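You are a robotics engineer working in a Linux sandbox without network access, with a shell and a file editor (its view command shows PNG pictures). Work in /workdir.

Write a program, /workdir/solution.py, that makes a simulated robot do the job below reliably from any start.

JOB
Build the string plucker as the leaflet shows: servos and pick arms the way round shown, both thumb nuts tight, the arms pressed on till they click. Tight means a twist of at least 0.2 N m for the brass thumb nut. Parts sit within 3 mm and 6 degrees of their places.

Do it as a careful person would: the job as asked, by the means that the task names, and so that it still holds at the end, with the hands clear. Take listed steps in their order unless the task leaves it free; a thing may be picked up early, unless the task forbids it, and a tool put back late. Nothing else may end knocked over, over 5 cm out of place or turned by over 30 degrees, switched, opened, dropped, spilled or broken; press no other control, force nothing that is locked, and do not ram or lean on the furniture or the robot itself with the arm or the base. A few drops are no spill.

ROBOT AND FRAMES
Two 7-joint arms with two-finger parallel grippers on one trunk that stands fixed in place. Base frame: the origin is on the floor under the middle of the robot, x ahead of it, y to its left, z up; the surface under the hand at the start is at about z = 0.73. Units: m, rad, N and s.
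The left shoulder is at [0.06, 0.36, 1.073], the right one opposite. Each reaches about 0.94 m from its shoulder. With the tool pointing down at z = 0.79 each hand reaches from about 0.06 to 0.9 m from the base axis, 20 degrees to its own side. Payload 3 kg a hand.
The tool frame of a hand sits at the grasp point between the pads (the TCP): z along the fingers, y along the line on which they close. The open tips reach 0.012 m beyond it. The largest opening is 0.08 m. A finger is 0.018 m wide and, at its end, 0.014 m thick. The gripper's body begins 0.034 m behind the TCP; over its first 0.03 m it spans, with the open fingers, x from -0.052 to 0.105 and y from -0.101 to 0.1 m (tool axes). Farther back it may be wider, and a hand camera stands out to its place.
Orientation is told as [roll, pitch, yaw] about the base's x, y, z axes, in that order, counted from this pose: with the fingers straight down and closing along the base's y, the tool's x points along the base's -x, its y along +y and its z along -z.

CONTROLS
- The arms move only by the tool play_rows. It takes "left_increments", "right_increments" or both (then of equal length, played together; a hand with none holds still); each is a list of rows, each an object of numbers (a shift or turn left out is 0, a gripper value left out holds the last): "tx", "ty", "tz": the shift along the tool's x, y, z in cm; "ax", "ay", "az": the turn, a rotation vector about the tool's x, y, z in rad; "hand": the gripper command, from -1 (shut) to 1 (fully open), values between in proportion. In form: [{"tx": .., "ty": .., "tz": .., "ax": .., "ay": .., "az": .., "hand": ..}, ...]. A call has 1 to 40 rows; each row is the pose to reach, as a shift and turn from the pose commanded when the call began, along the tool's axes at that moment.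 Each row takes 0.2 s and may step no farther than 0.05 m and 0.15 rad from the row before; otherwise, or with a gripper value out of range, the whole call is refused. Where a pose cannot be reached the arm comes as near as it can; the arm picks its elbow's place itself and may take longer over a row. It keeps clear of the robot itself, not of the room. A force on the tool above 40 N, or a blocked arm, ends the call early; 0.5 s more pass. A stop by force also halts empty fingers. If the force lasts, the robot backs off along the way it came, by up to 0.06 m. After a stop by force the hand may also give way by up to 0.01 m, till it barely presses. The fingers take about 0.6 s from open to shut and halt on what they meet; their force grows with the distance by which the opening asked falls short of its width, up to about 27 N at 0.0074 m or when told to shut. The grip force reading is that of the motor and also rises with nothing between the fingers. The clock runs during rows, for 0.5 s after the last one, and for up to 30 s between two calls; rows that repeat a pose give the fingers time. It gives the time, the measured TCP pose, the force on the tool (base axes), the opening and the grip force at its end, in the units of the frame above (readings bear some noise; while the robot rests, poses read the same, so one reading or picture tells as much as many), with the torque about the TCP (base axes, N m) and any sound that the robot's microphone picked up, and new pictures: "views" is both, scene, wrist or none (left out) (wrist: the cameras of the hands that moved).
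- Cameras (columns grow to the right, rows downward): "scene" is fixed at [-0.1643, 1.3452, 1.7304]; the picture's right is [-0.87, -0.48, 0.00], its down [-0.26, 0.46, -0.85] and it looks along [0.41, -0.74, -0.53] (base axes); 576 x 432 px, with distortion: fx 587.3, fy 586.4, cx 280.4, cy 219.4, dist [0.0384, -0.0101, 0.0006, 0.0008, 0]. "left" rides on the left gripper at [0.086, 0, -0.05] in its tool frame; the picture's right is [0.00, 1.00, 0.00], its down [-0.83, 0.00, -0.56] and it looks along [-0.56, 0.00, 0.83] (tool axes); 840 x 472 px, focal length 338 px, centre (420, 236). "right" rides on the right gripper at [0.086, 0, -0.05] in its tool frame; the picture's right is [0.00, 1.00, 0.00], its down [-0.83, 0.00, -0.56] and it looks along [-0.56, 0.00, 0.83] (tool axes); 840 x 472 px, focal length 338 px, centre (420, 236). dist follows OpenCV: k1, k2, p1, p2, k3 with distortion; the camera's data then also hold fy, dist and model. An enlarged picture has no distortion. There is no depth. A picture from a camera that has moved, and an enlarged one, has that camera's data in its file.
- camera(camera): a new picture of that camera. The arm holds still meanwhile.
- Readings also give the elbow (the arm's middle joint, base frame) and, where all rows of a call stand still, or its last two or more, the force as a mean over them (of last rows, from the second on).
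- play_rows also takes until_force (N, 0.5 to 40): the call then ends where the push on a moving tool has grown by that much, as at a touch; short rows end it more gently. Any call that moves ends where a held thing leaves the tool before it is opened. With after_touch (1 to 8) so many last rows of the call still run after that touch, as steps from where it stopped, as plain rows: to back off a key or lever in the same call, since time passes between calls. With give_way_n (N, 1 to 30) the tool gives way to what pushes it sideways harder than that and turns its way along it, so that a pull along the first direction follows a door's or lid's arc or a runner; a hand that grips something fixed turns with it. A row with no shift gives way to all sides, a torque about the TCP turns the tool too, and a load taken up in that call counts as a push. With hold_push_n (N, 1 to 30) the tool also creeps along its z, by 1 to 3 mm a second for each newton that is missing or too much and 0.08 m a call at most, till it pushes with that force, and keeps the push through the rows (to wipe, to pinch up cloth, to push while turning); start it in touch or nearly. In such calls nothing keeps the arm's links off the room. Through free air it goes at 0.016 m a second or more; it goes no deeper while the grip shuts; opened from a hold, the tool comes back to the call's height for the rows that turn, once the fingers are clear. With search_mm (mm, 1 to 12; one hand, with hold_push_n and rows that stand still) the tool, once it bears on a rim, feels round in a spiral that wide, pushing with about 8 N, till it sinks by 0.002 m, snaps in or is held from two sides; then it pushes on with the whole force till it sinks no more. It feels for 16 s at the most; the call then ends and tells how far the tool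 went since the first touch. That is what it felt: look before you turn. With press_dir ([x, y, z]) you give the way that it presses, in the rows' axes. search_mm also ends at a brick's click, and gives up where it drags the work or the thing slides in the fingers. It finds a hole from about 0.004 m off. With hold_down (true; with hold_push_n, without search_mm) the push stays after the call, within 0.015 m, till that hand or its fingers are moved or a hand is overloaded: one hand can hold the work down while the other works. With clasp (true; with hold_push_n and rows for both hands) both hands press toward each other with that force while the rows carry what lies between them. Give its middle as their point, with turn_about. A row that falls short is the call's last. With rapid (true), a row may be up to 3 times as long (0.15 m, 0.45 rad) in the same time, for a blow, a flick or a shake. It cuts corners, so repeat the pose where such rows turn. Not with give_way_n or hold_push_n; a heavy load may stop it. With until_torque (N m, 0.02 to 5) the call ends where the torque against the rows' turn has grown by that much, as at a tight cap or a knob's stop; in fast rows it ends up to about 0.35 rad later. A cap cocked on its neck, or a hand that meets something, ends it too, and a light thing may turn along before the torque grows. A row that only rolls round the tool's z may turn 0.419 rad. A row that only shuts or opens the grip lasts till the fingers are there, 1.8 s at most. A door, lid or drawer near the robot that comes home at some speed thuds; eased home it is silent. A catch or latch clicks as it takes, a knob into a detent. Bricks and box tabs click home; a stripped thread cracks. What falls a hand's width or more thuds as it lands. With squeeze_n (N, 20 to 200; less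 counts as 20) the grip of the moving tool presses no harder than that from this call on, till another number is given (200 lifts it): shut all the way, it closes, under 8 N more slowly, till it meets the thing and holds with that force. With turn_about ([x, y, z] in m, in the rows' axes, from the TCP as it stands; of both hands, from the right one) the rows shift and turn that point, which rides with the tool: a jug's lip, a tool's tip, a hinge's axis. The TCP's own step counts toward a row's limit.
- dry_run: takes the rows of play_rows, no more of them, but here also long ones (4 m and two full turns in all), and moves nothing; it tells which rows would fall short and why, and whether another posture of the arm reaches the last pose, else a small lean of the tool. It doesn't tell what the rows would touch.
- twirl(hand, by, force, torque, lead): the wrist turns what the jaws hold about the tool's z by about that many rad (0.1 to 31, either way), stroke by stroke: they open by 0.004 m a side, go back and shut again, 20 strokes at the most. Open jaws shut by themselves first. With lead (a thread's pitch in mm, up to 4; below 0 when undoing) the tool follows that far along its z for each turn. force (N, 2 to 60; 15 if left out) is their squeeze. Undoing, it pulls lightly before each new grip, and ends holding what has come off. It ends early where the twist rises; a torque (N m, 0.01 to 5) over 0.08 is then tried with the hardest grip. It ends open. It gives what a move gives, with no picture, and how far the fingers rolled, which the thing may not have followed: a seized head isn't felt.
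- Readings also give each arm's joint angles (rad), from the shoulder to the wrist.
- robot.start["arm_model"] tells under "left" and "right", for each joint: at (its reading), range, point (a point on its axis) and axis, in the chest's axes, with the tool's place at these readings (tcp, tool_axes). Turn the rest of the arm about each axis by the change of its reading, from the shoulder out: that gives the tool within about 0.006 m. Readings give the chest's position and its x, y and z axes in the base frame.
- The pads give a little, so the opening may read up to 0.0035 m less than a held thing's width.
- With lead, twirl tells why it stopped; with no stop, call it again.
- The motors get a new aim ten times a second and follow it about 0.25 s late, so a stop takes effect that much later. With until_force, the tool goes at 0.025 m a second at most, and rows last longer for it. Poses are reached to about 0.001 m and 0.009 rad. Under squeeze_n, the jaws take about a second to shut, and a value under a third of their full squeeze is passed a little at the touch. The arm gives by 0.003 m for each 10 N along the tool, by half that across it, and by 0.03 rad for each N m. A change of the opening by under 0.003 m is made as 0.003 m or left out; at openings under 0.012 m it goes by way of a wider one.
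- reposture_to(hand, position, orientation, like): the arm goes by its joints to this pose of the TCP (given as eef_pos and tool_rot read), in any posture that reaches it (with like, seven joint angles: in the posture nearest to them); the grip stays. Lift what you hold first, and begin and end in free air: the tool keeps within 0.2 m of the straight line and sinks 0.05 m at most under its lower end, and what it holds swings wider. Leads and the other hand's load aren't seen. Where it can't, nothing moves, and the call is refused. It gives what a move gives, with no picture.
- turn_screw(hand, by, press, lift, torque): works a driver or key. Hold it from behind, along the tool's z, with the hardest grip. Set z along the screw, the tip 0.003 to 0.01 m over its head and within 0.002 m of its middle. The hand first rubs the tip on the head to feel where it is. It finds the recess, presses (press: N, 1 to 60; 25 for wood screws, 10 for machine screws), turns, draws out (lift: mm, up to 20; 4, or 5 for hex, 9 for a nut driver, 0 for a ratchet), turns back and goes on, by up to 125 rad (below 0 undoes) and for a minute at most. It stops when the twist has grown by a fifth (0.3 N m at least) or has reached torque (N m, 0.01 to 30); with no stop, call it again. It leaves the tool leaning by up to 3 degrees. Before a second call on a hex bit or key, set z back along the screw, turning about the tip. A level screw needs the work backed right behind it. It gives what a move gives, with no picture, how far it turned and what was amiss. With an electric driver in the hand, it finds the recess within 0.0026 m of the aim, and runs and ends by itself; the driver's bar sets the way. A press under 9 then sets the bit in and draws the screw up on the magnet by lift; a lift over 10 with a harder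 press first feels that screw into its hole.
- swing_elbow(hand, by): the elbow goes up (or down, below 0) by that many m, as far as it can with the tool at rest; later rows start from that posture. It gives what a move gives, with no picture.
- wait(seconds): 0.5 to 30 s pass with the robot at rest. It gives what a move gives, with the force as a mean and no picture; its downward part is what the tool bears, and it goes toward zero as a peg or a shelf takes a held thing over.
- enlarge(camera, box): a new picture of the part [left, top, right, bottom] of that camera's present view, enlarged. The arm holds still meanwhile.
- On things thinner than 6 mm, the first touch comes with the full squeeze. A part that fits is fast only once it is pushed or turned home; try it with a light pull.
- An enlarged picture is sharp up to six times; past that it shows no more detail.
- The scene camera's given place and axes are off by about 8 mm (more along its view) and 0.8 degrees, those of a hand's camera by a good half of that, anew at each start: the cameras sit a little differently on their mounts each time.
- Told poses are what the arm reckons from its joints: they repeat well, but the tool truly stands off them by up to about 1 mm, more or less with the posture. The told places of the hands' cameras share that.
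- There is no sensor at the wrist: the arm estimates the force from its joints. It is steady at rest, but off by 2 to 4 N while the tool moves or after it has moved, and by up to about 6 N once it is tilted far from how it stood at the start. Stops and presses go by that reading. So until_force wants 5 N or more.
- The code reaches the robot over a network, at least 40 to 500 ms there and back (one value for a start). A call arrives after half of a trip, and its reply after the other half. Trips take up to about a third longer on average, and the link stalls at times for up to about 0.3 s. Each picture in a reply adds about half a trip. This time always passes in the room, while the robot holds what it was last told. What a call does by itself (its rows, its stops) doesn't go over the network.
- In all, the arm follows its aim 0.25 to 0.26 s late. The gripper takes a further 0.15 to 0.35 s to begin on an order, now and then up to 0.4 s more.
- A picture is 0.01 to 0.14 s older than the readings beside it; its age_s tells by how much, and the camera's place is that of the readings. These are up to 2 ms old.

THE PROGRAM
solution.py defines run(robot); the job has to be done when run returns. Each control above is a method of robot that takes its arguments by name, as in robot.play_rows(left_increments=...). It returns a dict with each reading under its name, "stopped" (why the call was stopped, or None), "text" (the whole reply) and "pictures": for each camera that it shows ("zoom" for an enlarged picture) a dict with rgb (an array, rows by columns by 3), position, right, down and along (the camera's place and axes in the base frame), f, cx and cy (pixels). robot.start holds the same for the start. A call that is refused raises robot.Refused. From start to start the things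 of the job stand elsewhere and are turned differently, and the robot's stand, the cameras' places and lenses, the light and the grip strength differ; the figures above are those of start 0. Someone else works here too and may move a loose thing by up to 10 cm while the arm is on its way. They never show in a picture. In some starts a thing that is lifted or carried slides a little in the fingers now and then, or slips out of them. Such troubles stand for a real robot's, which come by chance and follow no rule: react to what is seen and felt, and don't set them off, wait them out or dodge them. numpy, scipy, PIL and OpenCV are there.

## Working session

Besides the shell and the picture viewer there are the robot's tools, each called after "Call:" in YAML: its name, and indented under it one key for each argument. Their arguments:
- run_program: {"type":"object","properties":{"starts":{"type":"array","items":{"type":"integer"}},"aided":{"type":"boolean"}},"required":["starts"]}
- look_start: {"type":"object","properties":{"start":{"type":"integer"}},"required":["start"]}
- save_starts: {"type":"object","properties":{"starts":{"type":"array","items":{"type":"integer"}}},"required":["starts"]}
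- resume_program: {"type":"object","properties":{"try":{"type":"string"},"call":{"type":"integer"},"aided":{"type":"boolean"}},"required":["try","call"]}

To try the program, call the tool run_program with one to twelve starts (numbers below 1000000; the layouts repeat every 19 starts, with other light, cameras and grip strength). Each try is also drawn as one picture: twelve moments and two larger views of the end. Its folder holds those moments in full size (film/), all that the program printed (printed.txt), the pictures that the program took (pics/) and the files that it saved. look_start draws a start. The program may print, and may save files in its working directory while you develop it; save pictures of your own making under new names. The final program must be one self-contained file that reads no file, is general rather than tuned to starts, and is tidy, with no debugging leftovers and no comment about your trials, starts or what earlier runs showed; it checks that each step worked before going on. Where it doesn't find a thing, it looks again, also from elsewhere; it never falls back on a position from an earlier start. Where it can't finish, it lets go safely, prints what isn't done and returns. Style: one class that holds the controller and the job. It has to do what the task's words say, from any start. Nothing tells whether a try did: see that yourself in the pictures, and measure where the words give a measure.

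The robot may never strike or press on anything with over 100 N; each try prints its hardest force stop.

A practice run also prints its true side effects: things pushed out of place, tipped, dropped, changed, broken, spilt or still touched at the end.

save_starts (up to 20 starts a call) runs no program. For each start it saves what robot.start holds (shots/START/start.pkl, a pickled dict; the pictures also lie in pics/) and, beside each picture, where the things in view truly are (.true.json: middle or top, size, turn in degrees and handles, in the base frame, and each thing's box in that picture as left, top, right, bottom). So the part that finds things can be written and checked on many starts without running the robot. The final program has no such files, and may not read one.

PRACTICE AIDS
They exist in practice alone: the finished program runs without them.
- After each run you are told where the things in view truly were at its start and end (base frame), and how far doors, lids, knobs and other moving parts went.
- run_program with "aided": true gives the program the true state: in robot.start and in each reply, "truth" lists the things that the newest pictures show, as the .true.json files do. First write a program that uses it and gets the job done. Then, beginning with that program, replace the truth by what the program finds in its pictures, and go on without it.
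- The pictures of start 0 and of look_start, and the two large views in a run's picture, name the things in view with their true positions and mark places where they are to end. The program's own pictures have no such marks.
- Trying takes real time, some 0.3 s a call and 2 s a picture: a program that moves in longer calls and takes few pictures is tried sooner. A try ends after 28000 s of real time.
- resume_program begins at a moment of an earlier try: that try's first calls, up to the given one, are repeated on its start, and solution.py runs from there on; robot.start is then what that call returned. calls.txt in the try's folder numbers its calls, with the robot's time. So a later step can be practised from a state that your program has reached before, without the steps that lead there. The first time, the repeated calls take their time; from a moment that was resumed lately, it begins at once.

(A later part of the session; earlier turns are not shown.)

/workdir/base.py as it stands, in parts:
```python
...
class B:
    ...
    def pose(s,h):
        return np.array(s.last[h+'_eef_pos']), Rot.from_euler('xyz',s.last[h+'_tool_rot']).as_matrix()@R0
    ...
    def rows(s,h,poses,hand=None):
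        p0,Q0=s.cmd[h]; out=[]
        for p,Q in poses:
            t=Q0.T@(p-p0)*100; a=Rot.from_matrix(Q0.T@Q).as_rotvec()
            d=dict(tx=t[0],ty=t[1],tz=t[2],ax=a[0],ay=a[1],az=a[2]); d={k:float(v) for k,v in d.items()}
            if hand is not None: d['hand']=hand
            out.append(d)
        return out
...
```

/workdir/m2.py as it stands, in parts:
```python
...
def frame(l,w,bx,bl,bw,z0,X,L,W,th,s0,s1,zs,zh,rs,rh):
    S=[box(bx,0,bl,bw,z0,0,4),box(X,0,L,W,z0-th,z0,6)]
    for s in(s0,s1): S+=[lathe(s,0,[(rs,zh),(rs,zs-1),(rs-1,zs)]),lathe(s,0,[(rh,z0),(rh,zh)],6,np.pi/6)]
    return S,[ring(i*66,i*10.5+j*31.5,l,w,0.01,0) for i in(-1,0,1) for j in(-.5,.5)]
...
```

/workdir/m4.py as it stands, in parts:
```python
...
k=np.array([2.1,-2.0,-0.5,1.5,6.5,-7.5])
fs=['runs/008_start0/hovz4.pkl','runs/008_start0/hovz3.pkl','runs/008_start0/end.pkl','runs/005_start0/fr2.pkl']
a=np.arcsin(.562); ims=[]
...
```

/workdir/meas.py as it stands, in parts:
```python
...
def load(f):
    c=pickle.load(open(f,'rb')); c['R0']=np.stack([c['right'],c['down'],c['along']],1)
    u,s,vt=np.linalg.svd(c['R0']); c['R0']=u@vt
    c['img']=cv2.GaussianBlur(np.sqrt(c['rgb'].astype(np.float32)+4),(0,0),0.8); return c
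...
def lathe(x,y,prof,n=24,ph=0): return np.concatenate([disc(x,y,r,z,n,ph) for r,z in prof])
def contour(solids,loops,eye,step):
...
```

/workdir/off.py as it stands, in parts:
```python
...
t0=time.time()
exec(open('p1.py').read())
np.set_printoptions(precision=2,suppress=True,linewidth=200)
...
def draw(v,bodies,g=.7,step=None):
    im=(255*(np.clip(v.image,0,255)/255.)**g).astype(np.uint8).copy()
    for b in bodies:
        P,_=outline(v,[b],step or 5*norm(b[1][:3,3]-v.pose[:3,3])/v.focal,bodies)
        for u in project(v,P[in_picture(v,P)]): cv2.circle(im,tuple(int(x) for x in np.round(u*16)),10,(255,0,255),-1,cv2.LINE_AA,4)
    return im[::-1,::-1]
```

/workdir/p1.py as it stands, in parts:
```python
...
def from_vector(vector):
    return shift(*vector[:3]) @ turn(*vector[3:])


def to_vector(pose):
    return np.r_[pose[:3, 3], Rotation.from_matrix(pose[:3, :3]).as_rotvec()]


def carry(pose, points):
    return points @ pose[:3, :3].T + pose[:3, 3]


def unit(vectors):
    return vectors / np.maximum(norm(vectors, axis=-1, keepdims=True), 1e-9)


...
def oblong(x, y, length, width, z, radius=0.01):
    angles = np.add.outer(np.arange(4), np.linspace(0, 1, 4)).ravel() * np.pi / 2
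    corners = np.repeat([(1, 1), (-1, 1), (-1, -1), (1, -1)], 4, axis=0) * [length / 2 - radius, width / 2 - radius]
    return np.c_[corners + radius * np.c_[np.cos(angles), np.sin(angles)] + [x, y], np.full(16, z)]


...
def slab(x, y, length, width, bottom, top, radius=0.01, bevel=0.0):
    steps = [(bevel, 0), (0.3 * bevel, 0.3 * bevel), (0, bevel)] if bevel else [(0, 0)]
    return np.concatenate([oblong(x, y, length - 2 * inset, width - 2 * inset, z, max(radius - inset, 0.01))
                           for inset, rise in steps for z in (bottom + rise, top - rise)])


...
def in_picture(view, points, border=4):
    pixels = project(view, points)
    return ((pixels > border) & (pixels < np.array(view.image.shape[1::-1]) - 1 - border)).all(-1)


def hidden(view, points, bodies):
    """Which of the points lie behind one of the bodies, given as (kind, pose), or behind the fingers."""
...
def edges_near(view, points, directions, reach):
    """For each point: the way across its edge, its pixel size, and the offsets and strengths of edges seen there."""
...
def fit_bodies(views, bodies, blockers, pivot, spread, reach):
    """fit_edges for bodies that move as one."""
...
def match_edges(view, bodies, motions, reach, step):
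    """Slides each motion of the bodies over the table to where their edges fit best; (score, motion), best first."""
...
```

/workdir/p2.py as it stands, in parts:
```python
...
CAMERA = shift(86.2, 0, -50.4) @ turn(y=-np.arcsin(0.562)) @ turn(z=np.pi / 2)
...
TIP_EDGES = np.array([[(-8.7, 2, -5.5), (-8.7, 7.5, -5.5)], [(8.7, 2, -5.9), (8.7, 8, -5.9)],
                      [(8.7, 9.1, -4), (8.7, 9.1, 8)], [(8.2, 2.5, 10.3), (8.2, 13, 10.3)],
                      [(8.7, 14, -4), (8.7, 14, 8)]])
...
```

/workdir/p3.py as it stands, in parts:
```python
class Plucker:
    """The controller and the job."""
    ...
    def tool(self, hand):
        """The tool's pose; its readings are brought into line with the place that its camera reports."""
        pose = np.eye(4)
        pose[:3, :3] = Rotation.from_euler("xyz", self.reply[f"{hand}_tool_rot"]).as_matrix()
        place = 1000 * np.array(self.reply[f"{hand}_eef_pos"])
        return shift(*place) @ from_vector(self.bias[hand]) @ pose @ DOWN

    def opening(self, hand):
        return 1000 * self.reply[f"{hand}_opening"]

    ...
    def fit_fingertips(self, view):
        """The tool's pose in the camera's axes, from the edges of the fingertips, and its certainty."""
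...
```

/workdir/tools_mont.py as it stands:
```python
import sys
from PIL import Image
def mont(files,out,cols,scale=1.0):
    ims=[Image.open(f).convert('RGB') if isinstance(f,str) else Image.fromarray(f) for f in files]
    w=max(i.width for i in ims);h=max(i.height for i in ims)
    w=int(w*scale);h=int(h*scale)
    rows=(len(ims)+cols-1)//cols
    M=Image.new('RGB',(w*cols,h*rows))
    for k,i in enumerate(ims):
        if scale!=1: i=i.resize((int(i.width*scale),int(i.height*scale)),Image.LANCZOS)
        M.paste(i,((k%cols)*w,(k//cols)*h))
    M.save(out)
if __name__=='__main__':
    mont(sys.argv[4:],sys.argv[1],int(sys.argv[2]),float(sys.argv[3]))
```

Call:
run_program:
  starts: [2,4,6,10,11,14]
  aided: true

```text
start 2: the program ran to its end; ended at 49 s after 18 calls; force stops 0; side effects: none; picture: runs/009_start2/film.png
truly, at the start (base frame, m): plucker frame middle [0.639, -0.068, 0.753], turned -88.0 degrees; clamp plate middle [0.767, -0.001, 0.737], turned -90.0 degrees; mini servo middle [0.7, 0.227, 0.749], turned -118.0 degrees; mini servo middle [0.617, 0.146, 0.749], turned -72.0 degrees; mini servo middle [0.659, 0.164, 0.749], turned 102.0 degrees; mini servo middle [0.535, 0.108, 0.749], turned 176.0 degrees; mini servo middle [0.499, -0.085, 0.749], turned -90.0 degrees; mini servo middle [0.663, 0.327, 0.749], turned -43.0 degrees; pick arm middle [0.528, -0.195, 0.743], turned 100.0 degrees; pick arm middle [0.444, -0.303, 0.743], turned -141.0 degrees; pick arm middle [0.496, -0.015, 0.743], turned 135.0 degrees; pick arm middle [0.651, -0.324, 0.743], turned -103.0 degrees; pick arm middle [0.516, -0.139, 0.743], turned 167.0 degrees; pick arm middle [0.803, -0.176, 0.743], turned 97.0 degrees; brass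 thumb nut middle [0.601, 0.212, 0.737], turned 90.0 degrees; brass thumb nut middle [0.502, -0.33, 0.737], turned 164.0 degrees
truly, at the end (base frame, m): plucker frame middle [0.639, -0.068, 0.753], turned -88.0 degrees; clamp plate middle [0.767, -0.001, 0.737], turned -90.0 degrees; mini servo middle [0.7, 0.227, 0.749], turned -118.0 degrees; mini servo middle [0.617, 0.146, 0.749], turned -72.0 degrees; mini servo middle [0.659, 0.164, 0.749], turned 102.0 degrees; mini servo middle [0.535, 0.108, 0.749], turned 176.0 degrees; mini servo middle [0.499, -0.085, 0.749], turned -90.0 degrees; mini servo middle [0.663, 0.327, 0.749], turned -43.0 degrees; pick arm middle [0.528, -0.195, 0.743], turned 100.0 degrees; pick arm middle [0.444, -0.303, 0.743], turned -141.0 degrees; pick arm middle [0.496, -0.015, 0.743], turned 135.0 degrees; pick arm middle [0.651, -0.324, 0.743], turned -103.0 degrees; pick arm middle [0.516, -0.139, 0.743], turned 167.0 degrees; pick arm middle [0.803, -0.176, 0.743], turned 97.0 degrees; brass thumb nut middle [0.502, -0.33, 0.737], turned 164.0 degrees; plucker leaflet middle [0.93, -0.053, 0.863], turned -89.0 degrees

start 4: the program ran to its end; ended at 49 s after 18 calls; force stops 0; side effects: none; picture: runs/009_start4/film.png
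truly, at the start (base frame, m): plucker frame middle [0.684, 0.005, 0.753], turned 85.0 degrees; clamp plate middle [0.821, 0.01, 0.737], turned -93.0 degrees; mini servo middle [0.701, 0.227, 0.749], turned -172.0 degrees; mini servo middle [0.538, -0.045, 0.749], turned 172.0 degrees; mini servo middle [0.491, 0.132, 0.749], turned 50.0 degrees; mini servo middle [0.787, 0.206, 0.749], turned -34.0 degrees; mini servo middle [0.59, 0.204, 0.749], turned -148.0 degrees; mini servo middle [0.566, 0.282, 0.749], turned 42.0 degrees; pick arm middle [0.779, -0.243, 0.743], turned -26.0 degrees; pick arm middle [0.823, -0.18, 0.743], turned 121.0 degrees; pick arm middle [0.69, -0.31, 0.743], turned -122.0 degrees; pick arm middle [0.632, -0.205, 0.743], turned 23.0 degrees; pick arm middle [0.502, -0.149, 0.743], turned 142.0 degrees; pick arm middle [0.664, -0.381, 0.743], turned 19.0 degrees; brass thumb nut middle [0.803, 0.306, 0.737], turned 94.0 degrees; brass thumb nut middle [0.563, -0.125, 0.737], turned -47.0 degrees
truly, at the end (base frame, m): plucker frame middle [0.684, 0.005, 0.753], turned 85.0 degrees; clamp plate middle [0.821, 0.01, 0.737], turned -93.0 degrees; mini servo middle [0.701, 0.227, 0.749], turned -172.0 degrees; mini servo middle [0.538, -0.045, 0.749], turned 172.0 degrees; mini servo middle [0.491, 0.132, 0.749], turned 50.0 degrees; mini servo middle [0.787, 0.206, 0.749], turned -34.0 degrees; mini servo middle [0.59, 0.204, 0.749], turned -148.0 degrees; mini servo middle [0.566, 0.282, 0.749], turned 42.0 degrees; pick arm middle [0.779, -0.243, 0.743], turned -26.0 degrees; pick arm middle [0.823, -0.18, 0.743], turned 121.0 degrees; pick arm middle [0.69, -0.31, 0.743], turned -122.0 degrees; pick arm middle [0.632, -0.205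, 0.743], turned 23.0 degrees; pick arm middle [0.502, -0.149, 0.743], turned 142.0 degrees; pick arm middle [0.664, -0.381, 0.743], turned 19.0 degrees; brass thumb nut middle [0.803, 0.306, 0.737], turned 94.0 degrees; brass thumb nut middle [0.563, -0.125, 0.737], turned -47.0 degrees

start 6: the program ran to its end; ended at 53 s after 18 calls; force stops 0; side effects: none; picture: runs/009_start6/film.png
truly, at the start (base frame, m): plucker frame middle [0.521, -0.033, 0.753], turned -34.0 degrees; clamp plate middle [0.763, -0.05, 0.737], turned -96.0 degrees; mini servo middle [0.787, 0.138, 0.749], turned 119.0 degrees; mini servo middle [0.657, 0.142, 0.749], turned -145.0 degrees; mini servo middle [0.868, 0.226, 0.749], turned 76.0 degrees; mini servo middle [0.696, 0.217, 0.749], turned 173.0 degrees; mini servo middle [0.514, 0.203, 0.749], turned -160.0 degrees; mini servo middle [0.418, 0.204, 0.749], turned 127.0 degrees; pick arm middle [0.691, -0.238, 0.743], turned 43.0 degrees; pick arm middle [0.611, -0.188, 0.743], turned 21.0 degrees; pick arm middle [0.454, -0.345, 0.743], turned -156.0 degrees; pick arm middle [0.49, -0.211, 0.743], turned 74.0 degrees; pick arm middle [0.54, -0.367, 0.743], turned 66.0 degrees; pick arm middle [0.739, -0.315, 0.743], turned 85.0 degrees; brass thumb nut middle [0.627, 0.196, 0.737], turned 139.0 degrees; brass thumb nut middle [0.632, -0.381, 0.737], turned 6.0 degrees
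truly, at the end (base frame, m): plucker frame middle [0.521, -0.033, 0.753], turned -34.0 degrees; clamp plate middle [0.763, -0.05, 0.737], turned -96.0 degrees; mini servo middle [0.787, 0.138, 0.749], turned 119.0 degrees; mini servo middle [0.657, 0.142, 0.749], turned -145.0 degrees; mini servo middle [0.868, 0.226, 0.749], turned 76.0 degrees; mini servo middle [0.696, 0.217, 0.749], turned 173.0 degrees; mini servo middle [0.514, 0.203, 0.749], turned -160.0 degrees; mini servo middle [0.418, 0.204, 0.749], turned 127.0 degrees; pick arm middle [0.691, -0.238, 0.743], turned 43.0 degrees; pick arm middle [0.611, -0.188, 0.743], turned 21.0 degrees; pick arm middle [0.49, -0.211, 0.743], turned 74.0 degrees; pick arm middle [0.54, -0.367, 0.743], turned 66.0 degrees; pick arm middle [0.739, -0.315, 0.743], turned 85.0 degrees; brass thumb nut middle [0.627, 0.196, 0.737], turned 139.0 degrees; brass thumb nut middle [0.632, -0.381, 0.737], turned 6.0 degrees; orange plug middle [0.575, 0.466, 0.735], turned 90.0 degrees

start 10: the program ran to its end; ended at 51 s after 18 calls; force stops 0; side effects: none; picture: runs/009_start10/film.png
truly, at the start (base frame, m): plucker frame middle [0.653, -0.046, 0.753], turned -90.0 degrees; clamp plate middle [0.762, -0.074, 0.737], turned -89.0 degrees; mini servo middle [0.548, 0.07, 0.749], turned -170.0 degrees; mini servo middle [0.758, 0.118, 0.749], turned -144.0 degrees; mini servo middle [0.685, 0.176, 0.749], turned 163.0 degrees; mini servo middle [0.548, 0.246, 0.749], turned -4.0 degrees; mini servo middle [0.421, 0.168, 0.749], turned 47.0 degrees; mini servo middle [0.626, 0.225, 0.749], turned 22.0 degrees; pick arm middle [0.521, -0.373, 0.743], turned -17.0 degrees; pick arm middle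 [0.546, -0.091, 0.743], turned 130.0 degrees; pick arm middle [0.622, -0.226, 0.743], turned -162.0 degrees; pick arm middle [0.58, -0.362, 0.743], turned 67.0 degrees; pick arm middle [0.448, -0.254, 0.743], turned -157.0 degrees; pick arm middle [0.468, -0.139, 0.743], turned -150.0 degrees; brass thumb nut middle [0.487, 0.231, 0.737], turned 173.0 degrees; brass thumb nut middle [0.85, -0.364, 0.737], turned 74.0 degrees
truly, at the end (base frame, m): plucker frame middle [0.653, -0.046, 0.753], turned -90.0 degrees; clamp plate middle [0.762, -0.074, 0.737], turned -89.0 degrees; mini servo middle [0.548, 0.07, 0.749], turned -170.0 degrees; mini servo middle [0.758, 0.118, 0.749], turned -144.0 degrees; mini servo middle [0.685, 0.176, 0.749], turned 163.0 degrees; mini servo middle [0.548, 0.246, 0.749], turned -4.0 degrees; mini servo middle [0.421, 0.168, 0.749], turned 47.0 degrees; mini servo middle [0.626, 0.225, 0.749], turned 22.0 degrees; pick arm middle [0.521, -0.373, 0.743], turned -17.0 degrees; pick arm middle [0.546, -0.091, 0.743], turned 130.0 degrees; pick arm middle [0.622, -0.226, 0.743], turned -162.0 degrees; pick arm middle [0.58, -0.362, 0.743], turned 67.0 degrees; pick arm middle [0.448, -0.254, 0.743], turned -157.0 degrees; pick arm middle [0.468, -0.139, 0.743], turned -150.0 degrees; brass thumb nut middle [0.487, 0.231, 0.737], turned 173.0 degrees; brass thumb nut middle [0.85, -0.364, 0.737], turned 74.0 degrees

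start 11: the program ran to its end; ended at 55 s after 18 calls; force stops 0; side effects: none; picture: runs/009_start11/film.png
truly, at the start (base frame, m): plucker frame middle [0.64, 0.013, 0.753], turned -93.0 degrees; clamp plate middle [0.773, 0.002, 0.737], turned -93.0 degrees; mini servo middle [0.544, 0.147, 0.749], turned -2.0 degrees; mini servo middle [0.442, 0.114, 0.749], turned 107.0 degrees; mini servo middle [0.72, 0.333, 0.749], turned 57.0 degrees; mini servo middle [0.48, 0.018, 0.749], turned 70.0 degrees; mini servo middle [0.572, 0.289, 0.749], turned -142.0 degrees; mini servo middle [0.738, 0.248, 0.749], turned -89.0 degrees; pick arm middle [0.77, -0.259, 0.743], turned -179.0 degrees; pick arm middle [0.534, -0.017, 0.743], turned 134.0 degrees; pick arm middle [0.728, -0.365, 0.743], turned -106.0 degrees; pick arm middle [0.586, -0.186, 0.743], turned 37.0 degrees; pick arm middle [0.358, -0.175, 0.743], turned -61.0 degrees; pick arm middle [0.551, -0.306, 0.743], turned -167.0 degrees; brass thumb nut middle [0.681, 0.262, 0.737], turned 175.0 degrees; brass thumb nut middle [0.707, -0.192, 0.737], turned -173.0 degrees
truly, at the end (base frame, m): plucker frame middle [0.64, 0.013, 0.753], turned -93.0 degrees; clamp plate middle [0.773, 0.002, 0.737], turned -93.0 degrees; mini servo middle [0.544, 0.147, 0.749], turned -2.0 degrees; mini servo middle [0.442, 0.114, 0.749], turned 107.0 degrees; mini servo middle [0.72, 0.333, 0.749], turned 57.0 degrees; mini servo middle [0.48, 0.018, 0.749], turned 70.0 degrees; mini servo middle [0.572, 0.289, 0.749], turned -142.0 degrees; mini servo middle [0.738, 0.248, 0.749], turned -89.0 degrees; pick arm middle [0.77, -0.259, 0.743], turned -179.0 degrees; pick arm middle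 [0.534, -0.017, 0.743], turned 134.0 degrees; pick arm middle [0.728, -0.365, 0.743], turned -106.0 degrees; pick arm middle [0.586, -0.186, 0.743], turned 37.0 degrees; pick arm middle [0.358, -0.175, 0.743], turned -61.0 degrees; brass thumb nut middle [0.681, 0.262, 0.737], turned 175.0 degrees; brass thumb nut middle [0.707, -0.192, 0.737], turned -173.0 degrees; plucker leaflet middle [0.934, 0.015, 0.863], turned -90.0 degrees

start 14: the program ran to its end; ended at 53 s after 18 calls; force stops 0; side effects: none; picture: runs/009_start14/film.png
truly, at the start (base frame, m): plucker frame middle [0.639, 0.006, 0.753], turned -95.0 degrees; clamp plate middle [0.765, -0.063, 0.737], turned -86.0 degrees; mini servo middle [0.492, 0.135, 0.749], turned -43.0 degrees; mini servo middle [0.386, 0.076, 0.749], turned 135.0 degrees; mini servo middle [0.633, 0.348, 0.749], turned 130.0 degrees; mini servo middle [0.533, -0.023, 0.749], turned -96.0 degrees; mini servo middle [0.515, 0.269, 0.749], turned 98.0 degrees; mini servo middle [0.602, 0.22, 0.749], turned -56.0 degrees; pick arm middle [0.83, -0.336, 0.743], turned 63.0 degrees; pick arm middle [0.723, -0.242, 0.743], turned -35.0 degrees; pick arm middle [0.464, -0.248, 0.743], turned -85.0 degrees; pick arm middle [0.648, -0.32, 0.743], turned 20.0 degrees; pick arm middle [0.532, -0.099, 0.743], turned -138.0 degrees; pick arm middle [0.406, -0.268, 0.743], turned -23.0 degrees; brass thumb nut middle [0.782, 0.112, 0.737], turned 97.0 degrees; brass thumb nut middle [0.721, -0.299, 0.737], turned 159.0 degrees
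truly, at the end (base frame, m): plucker frame middle [0.639, 0.006, 0.753], turned -95.0 degrees; clamp plate middle [0.765, -0.063, 0.737], turned -86.0 degrees; mini servo middle [0.492, 0.135, 0.749], turned -43.0 degrees; mini servo middle [0.386, 0.076, 0.749], turned 135.0 degrees; mini servo middle [0.633, 0.348, 0.749], turned 130.0 degrees; mini servo middle [0.533, -0.023, 0.749], turned -96.0 degrees; mini servo middle [0.515, 0.269, 0.749], turned 98.0 degrees; mini servo middle [0.602, 0.22, 0.749], turned -56.0 degrees; pick arm middle [0.723, -0.242, 0.743], turned -35.0 degrees; pick arm middle [0.464, -0.248, 0.743], turned -85.0 degrees; pick arm middle [0.648, -0.32, 0.743], turned 20.0 degrees; pick arm middle [0.532, -0.099, 0.743], turned -138.0 degrees; pick arm middle [0.406, -0.268, 0.743], turned -23.0 degrees; brass thumb nut middle [0.782, 0.112, 0.737], turned 97.0 degrees; brass thumb nut middle [0.721, -0.299, 0.737], turned 159.0 degrees; plucker leaflet middle [0.926, -0.04, 0.863], turned -90.0 degrees
```

```bash
cd /workdir && sed -i "s/^exec(open('p1.py').read())/exec(''.join(open(f).read() for f in sorted(glob.glob('p[1-9].py'))))/" off.py && cat >> off.py <<'EOF'
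def ldv(f):
    d=pickle.load(open(f,'rb')); v=SimpleNamespace(**d); v.rgb=cv2.imdecode(v.jpg,1); v.image=cv2.GaussianBlur(v.rgb.astype(np.float32),(0,0),0.7); v.maps={}; return v
def restore(v):
    s=Plucker(SimpleNamespace(start=v.reply)); vars(s).update(pickle.loads(pickle.dumps(v.state))); return s
def vec(T): return to_vector(T)*[1,1,1,57.3,57.3,57.3]
EOF
cat > t4.py <<'EOF'
from off import *
out={}
for n in (2,4,6,10,11,14):
    V=[ldv(f) for f in sorted(glob.glob(f'runs/009_start{n}/v*.pkl'))]
    for W in (V[:4],V[4:]):
        s=restore(W[0]); obs=[]; sc=[]; tips=[]
        for v in W:
            t=s.fit_fingertips(v); tips.append(t); v.pose=v.tool@inv(t[1])
            p=match_edges(v,[('frame',s.frame)],[np.eye(4)],10,8)[0][1]@s.frame
            for r in(5,1.5): D,q,I=fit_bodies([v],[('frame',p)],[],p,[9,9,9,.03,.03,.03],r); p=D@p
            obs.append((v.tool,inv(v.pose)@p)); sc.append(q)
        def res(x): return np.concatenate([to_vector(inv(s.frame@from_vector(x[6:]))@T@CAMERA@from_vector(x[:6])@M)/[.3,.3,.3,.001,.001,.001] for T,M in obs]+[x[8:11]/[.01,.001,.001]])
        x=least_squares(res,np.zeros(12)).x; M=CAMERA@from_vector(x[:6]); out[n,W[0].hand]=M,[o[1] for o in obs]
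        E=np.array([to_vector(M@t[1]) for t in tips])*[1,1,1,1e3,1e3,1e3]
        print(n,np.array(sc),'k',x[:6]*[1,1,1,1e3,1e3,1e3],'rms',res(x)[:24].reshape(4,6).std(0)*[.3,.3,.3,1,1,1],'\n    tips',np.array([t[0] for t in tips]),E.mean(0),E.std(0))
pickle.dump(out,open('cal9.pkl','wb'))
v=W[1]; v.pose=v.tool@M; mont([draw(v,[('frame',v.pose@obs[1][1])])],'v/a.png',1,1.8)
EOF
python t4.py
```

```text
2 [0.91 0.8  0.87 0.93] k [  3.71   0.49   9.41  -1.33 -27.15  33.44] rms [0.16 0.1  0.18 0.5  1.26 0.5 ] 
    tips [0.84 0.92 0.77 0.82] [ -2.4    1.12   1.62   1.49 -15.98  42.  ] [ 1.96  1.84  1.19  4.24 16.75  8.5 ]
2 [0.9  0.83 0.81 0.83] k [ -22.52    2.31    3.28    7.1   152.91 -213.29] rms [0.08 0.18 0.15 5.95 1.45 0.62] 
    tips [0.88 0.94 0.97 0.98] [   0.11   -2.75    0.08   -4.59  -12.18 -261.78] [0.13 0.07 0.08 2.48 2.82 2.37]
4 [0.8  0.85 0.93 0.8 ] k [ -1.82  -2.67  -9.82   7.86  15.22 -31.83] rms [0.25 0.19 0.31 6.94 1.24 0.86] 
    tips [0.7  0.66 0.99 0.91] [  2.65   0.64  -1.74  -2.45  -2.86 -42.7 ] [ 2.35  1.19  1.35  6.91 12.1   1.26]
4 [0.8  0.78 0.79 0.73] k [  -96.63    66.09    44.07     3.08   759.62 -1125.93] rms [0.81 0.21 0.48 2.05 2.27 1.12] 
    tips [0.78 0.92 0.89 0.9 ] [   -7.48    -9.69     0.47    -5.23    -9.44 -1366.6 ] [0.07 0.1  0.07 3.66 2.21 3.54]
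6 [0.76 0.87 0.89 0.88] k [ -26.69    0.49    8.89   -9.78  167.15 -256.19] rms [0.22 0.09 0.24 8.67 1.09 2.14] 
    tips [0.99 0.99 0.99 0.99] [   0.21   -3.38   -0.27   -3.39  -23.35 -303.67] [0.05 0.08 0.03 0.72 1.82 1.85]
6 [0.77 0.74 0.88 0.85] k [ -87.62   39.4    22.83    2.32  570.34 -834.91] rms [0.28 0.51 0.18 4.32 1.44 1.23] 
    tips [0.86 0.99 0.98 0.97] [   -4.16    -9.13    -0.41   -12.59   -16.23 -1011.  ] [0.08 0.1  0.03 2.98 4.   1.5 ]
10 [0.84 0.8  0.85 0.87] k [  46.26    7.21   14.15   -4.66 -290.71  427.95] rms [0.07 0.33 0.18 1.71 1.95 0.42] 
    tips [0.98 0.97 0.96 0.97] [ -0.71   4.91  -0.29   5.21 -20.48 517.16] [0.09 0.04 0.03 1.59 3.08 4.04]
10 [0.88 0.82 0.8  0.85] k [ -90.12   44.42   26.56    2.47  635.7  -929.76] rms [0.46 0.34 0.41 4.93 3.36 0.72] 
    tips [0.97 0.96 0.89 0.94] [   -5.77   -10.09     0.2    -14.52   -14.89 -1127.1 ] [0.08 0.04 0.03 4.67 2.71 3.04]
11 [0.89 0.86 0.89 0.9 ] k [ -7.16   3.42   4.82   4.11  51.28 -72.05] rms [0.13 0.07 0.59 8.61 2.32 0.69] 
    tips [0.99 0.98 0.98 0.97] [  0.64  -0.78  -0.27  -0.16 -19.11 -94.26] [0.09 0.09 0.06 1.73 1.63 3.11]
11 [0.79 0.76 0.95 0.86] k [  84.13   41.79   25.74   -9.11 -614.46  902.78] rms [0.1  0.16 0.31 2.08 2.03 1.44] 
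    tips [0.91 0.99 0.94 0.93] [  -4.82    9.43    1.21   12.    -17.93 1084.26] [0.03 0.1  0.06 1.4  0.96 3.19]
14 [0.86 0.79 0.93 0.86] k [ -23.75    2.17   -5.99    4.46  163.77 -252.19] rms [0.1  0.22 0.28 5.69 1.95 0.4 ] 
    tips [0.99 0.97 0.98 0.89] [   0.26   -3.25   -0.27   -2.13  -17.67 -296.29] [0.12 0.08 0.06 1.47 3.59 2.54]
14 [0.87 0.8  0.91 0.9 ] k [  6.18  -2.61  -0.49   2.37 -22.95  36.08] rms [0.11 0.11 0.17 3.   0.93 1.14] 
    tips [0.91 1.   0.92 0.97] [  0.69   0.41  -0.06  -0.29 -16.65  40.62] [0.08 0.09 0.04 1.24 3.22 2.44]
```

View /workdir/v/a.png

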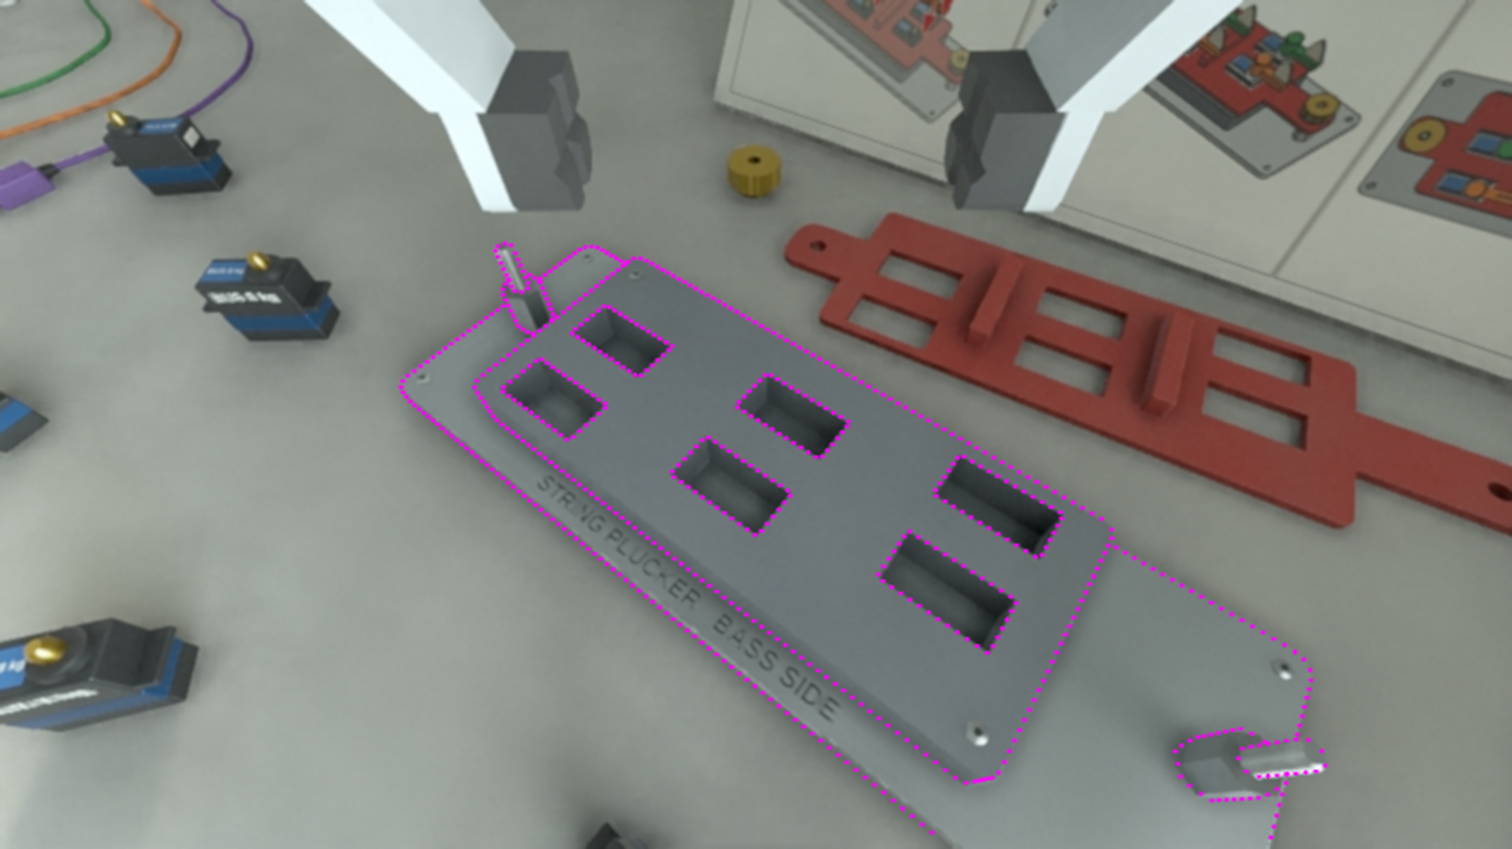

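```bash
cd /workdir && cat > pfit.py <<'EOF'
# parametric model refinement over many views. views: (view, model pose in world)
from off import *
import meas
def pfit(items,model,par,rads,step,fix=(),free=(3,3,3,.02,.02,.02),blockers=None):
    names=list(par); m=len(names); x=np.array([par[n] for n in names],float); x0=x.copy(); poses=[p.copy() for v,p in items]; acc=np.zeros((len(items),6))
    sig=np.array([1e-3 if n in fix else 2 for n in names]); free=np.array(free)
    verts=lambda x:np.concatenate(sum(model(**dict(zip(names,x))),[]))
    for rad in rads:
        S,L=model(**dict(zip(names,x))); V=verts(x); dV=np.stack([(verts(x+e*1e-3)-V)*1e3 for e in np.eye(m)],-1); J=[];r=[]
        for n,((v,_),p) in enumerate(zip(items,poses)):
            i,j,t=meas.contour(S,L,carry(inv(p),v.pose[:3,3]),step); P=V[i]*(1-t[:,None])+V[j]*t[:,None]; W=carry(p,P)
            ok=in_picture(v,W)&~hidden(v,W,blockers[n] if blockers else []); i,j,t,P,W=i[ok],j[ok],t[ok],P[ok],W[ok]
            ac,size,off,st=edges_near(v,W,unit(V[j]-V[i])@p[:3,:3].T,rad*2); w=st*np.exp(-.5*(off/np.hypot(rad,size)[:,None])**2); k=w.argmax(1); a=np.arange(len(k)); ok=w[a,k]>.06
            ac=ac@p[:3,:3]; Jn=np.zeros((len(a),m+6*len(items))); Jn[:,:m]=np.einsum('nk,nkm->nm',ac,dV[i]*(1-t[:,None,None])+dV[j]*t[:,None,None]); Jn[:,m+6*n:m+6*n+6]=np.c_[ac,np.cross(P,ac)]
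            J.append(Jn[ok]); r.append(off[a,k][ok])
        J=np.concatenate(J); r=np.concatenate(r); dx=np.zeros(J.shape[1]); sg=np.r_[sig,np.tile(free,len(items))]
        for _ in range(6):
            w=1/(1+((r-J@dx)/(rad/3+.08))**2)/.09; dx=np.linalg.solve(J.T@(J*w[:,None])+np.diag(sg**-2.),J.T@(w*r)-np.r_[x-x0,acc.ravel()]/sg**2)
        x+=dx[:m]; acc+=dx[m:].reshape(-1,6); poses=[p@from_vector(d) for p,d in zip(poses,dx[m:].reshape(-1,6))]
    print('med',np.median(abs(r-J@dx)).round(3),{n:round(float(a),2) for n,a in zip(names,x)}); return poses
EOF
cat > t5.py <<'EOF'
from pfit import *
C=pickle.load(open('cal9.pkl','rb')); items=[]
for n in (2,4,6,10,11,14):
    for i,f in enumerate(sorted(glob.glob(f'runs/009_start{n}/v*.pkl'))):
        v=ldv(f); v.pose=v.tool@CAMERA; items.append((v,v.pose@C[n,v.hand][1][i%4]))
def frame(l,w,bx,by,bl,bw,z0,X,Y,L,W,th,s0,s1,zs,zh,rs,rh,a,b):
    S=[slab(bx,by,bl,bw,z0,0,4),slab(X,Y,L,W,z0-th,z0,6)]
    for s in(s0,s1): S+=[lathe(s,(rs,zh),(rs,zs-1),(rs-1,zs)),lathe(s,(rh,z0),(rh,zh),sides=6)]
    return S,[oblong(i*66,i*a+j*b,l,w,0) for i in(-1,0,1) for j in(-.5,.5)]+[oblong(bx,by,bl,bw,0,4),oblong(X,Y,L,W,z0,6)]
P=pfit(items,frame,dict(l=33,w=17,bx=2,by=0,bl=188,bw=80,z0=-16,X=14,Y=-4,L=286,W=98,th=5.5,s0=-112,s1=140,zs=20.6,zh=2.4,rs=3,rh=7,a=10.5,b=31.5),[1,1,.7,.5,.3,.3],2.5)
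out=[]
for g in range(12):
    obs=[(v.tool,inv(v.pose)@p) for (v,_),p in list(zip(items,P))[4*g:4*g+4]]; F=items[4*g][0].state['frame']
    def res(x): return np.concatenate([to_vector(inv(F@from_vector(x[6:]))@T@from_vector(x[:6])@CAMERA@M)/[.3,.3,.3,.002,.001,.001] for T,M in obs]+[x[[5,8,9,10]]/[.001,.01,.001,.001]])
    x=least_squares(res,np.zeros(12)).x; print(x[:6]*[1,1,1,1e3,1e3,1e3],res(x)[:24].reshape(4,6).std(0)*[.3,.3,.3,2,1,1]); out.append(from_vector(x[:6])@CAMERA)
pickle.dump(out,open('cal9b.pkl','wb'))
EOF
python t5.py
```

```text
med 0.079 {'l': 32.69, 'w': 16.78, 'bx': 1.94, 'by': 0.03, 'bl': 187.89, 'bw': 79.97, 'z0': -16.19, 'X': 14.0, 'Y': -3.0, 'L': 286.33, 'W': 98.17, 'th': 0.35, 's0': -112.06, 's1': 139.89, 'zs': 20.58, 'zh': 2.9, 'rs': 3.06, 'rh': 6.81, 'a': 10.52, 'b': 31.51}
[-5.792 -0.334  7.538  3.423 -1.414 -0.007] [0.204 0.079 0.2   1.165 0.365 0.353]
[-0.554  2.541  2.11  -7.44   4.137  0.002] [0.025 0.108 0.131 1.24  0.36  0.338]
[ 8.258  1.46  -5.643  5.112  5.892  0.007] [0.17  0.141 0.179 1.648 0.695 0.54 ]
[ 2.481 -4.652  0.077  0.893  3.199  0.004] [0.045 0.079 0.116 1.33  0.647 0.584]
[-2.13   1.659  6.416  5.8   -7.458 -0.003] [0.049 0.079 0.274 2.104 0.624 0.401]
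[ 4.832 -3.578 -2.958 -3.009 -0.553  0.014] [0.137 0.15  0.313 3.701 1.08  0.349]
[-2.094 -0.335  7.133 -2.358 -1.64  -0.005] [0.066 0.108 0.188 0.351 0.703 0.675]
[ 4.053  2.162 -3.119 -0.96   3.658  0.002] [0.119 0.098 0.111 1.621 0.914 0.469]
[-5.16   0.973  2.377 -2.114  4.566 -0.007] [0.084 0.07  0.139 1.447 0.378 0.393]
[-0.544 -2.832 -2.893 -3.382 -7.223  0.001] [0.102 0.098 0.145 1.705 0.496 0.892]
[ 4.385  6.13  -5.75   5.519  6.374 -0.   ] [0.068 0.135 0.125 1.478 0.356 0.385]
[ 2.661  2.007  1.338 -1.282  2.684 -0.001] [0.097 0.108 0.123 1.149 0.315 0.547]
```

```bash
cd /workdir && sed -i 's/Y=-4,L=286,W=98,th=5.5/Y=-3,L=286,W=98,th=4/' t5.py && python t5.py | head -1 && cat > t6.py <<'EOF'
from off import *
M=pickle.load(open('cal9b.pkl','rb')); g=0; rows=[]; ims=[]
for n in (2,4,6,10,11,14):
    V=[ldv(f) for f in sorted(glob.glob(f'runs/009_start{n}/v*.pkl'))]
    for W in (V[:4],V[4:]):
        o=[]
        for v in W:
            v.pose=v.tool@M[g]; w=v.reply[v.hand+'_opening']*500; e=[]
            for a,b in TIP_EDGES:
                m=[]
                for s in(1,-1):
                    P=(a+(b-a)*np.linspace(0,1,9)[:,None]+[0,w,0])*[1,s,1]; d=np.tile(unit(b-a)*[1,s,1],(9,1))
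                    ac,size,off,st=edges_near(v,carry(v.tool,P),d@v.tool[:3,:3].T,1.5); k=(st*np.exp(-.5*off**2)).argmax(1)
                    ac=ac@v.tool[:3,:3]*[1,s,1]; m.append(np.median(off[np.arange(9),k]/(ac[:,2] if a[2]==b[2] else ac[:,1])))
                e.append(np.mean(m))
            o.append(e)
        rows.append(np.median(o,0)); g+=1
print(np.array(rows)); print(np.mean(rows,0),np.std(rows,0))
c=pickle.load(open('runs/008_start0/hovz3.pkl','rb')); c2=pickle.load(open('runs/008_start0/hov3.pkl','rb'))
mont([cv2.resize((255*(c2['rgb'][::-1,::-1][170:290,240:500]/255.)**.7).astype(np.uint8),None,fx=4,fy=4,interpolation=2)],'v/a.png',1)
EOF
python t6.py
```

```text
med 0.079 {'l': 32.69, 'w': 16.78, 'bx': 1.94, 'by': 0.03, 'bl': 187.89, 'bw': 79.97, 'z0': -16.18, 'X': 14.0, 'Y': -2.99, 'L': 286.32, 'W': 98.16, 'th': 0.32, 's0': -112.06, 's1': 139.9, 'zs': 20.59, 'zh': 2.9, 'rs': 3.06, 'rh': 6.82, 'a': 10.52, 'b': 31.51}
[[ 0.24  0.69  0.36  0.13  0.38]
 [ 0.53  1.01  0.45  0.42  0.41]
 [ 0.09  0.49  0.23 -0.09  0.27]
 [ 0.99  1.39  0.28  0.69  0.32]
 [-0.    0.51  0.39 -0.01  0.37]
 [ 0.09  0.66  0.38 -0.02  0.39]
 [-0.3   0.11  0.27 -0.43  0.21]
 [ 0.31  0.84  0.4   0.26  0.37]
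 [-0.08  0.43  0.35 -0.22  0.39]
 [ 1.34  1.72  0.28  1.05  0.31]
 [-0.01  0.52  0.4  -0.15  0.38]
 [ 0.26  0.71  0.42  0.1   0.32]]
[0.29 0.76 0.35 0.15 0.34] [0.45 0.42 0.07 0.39 0.06]
```

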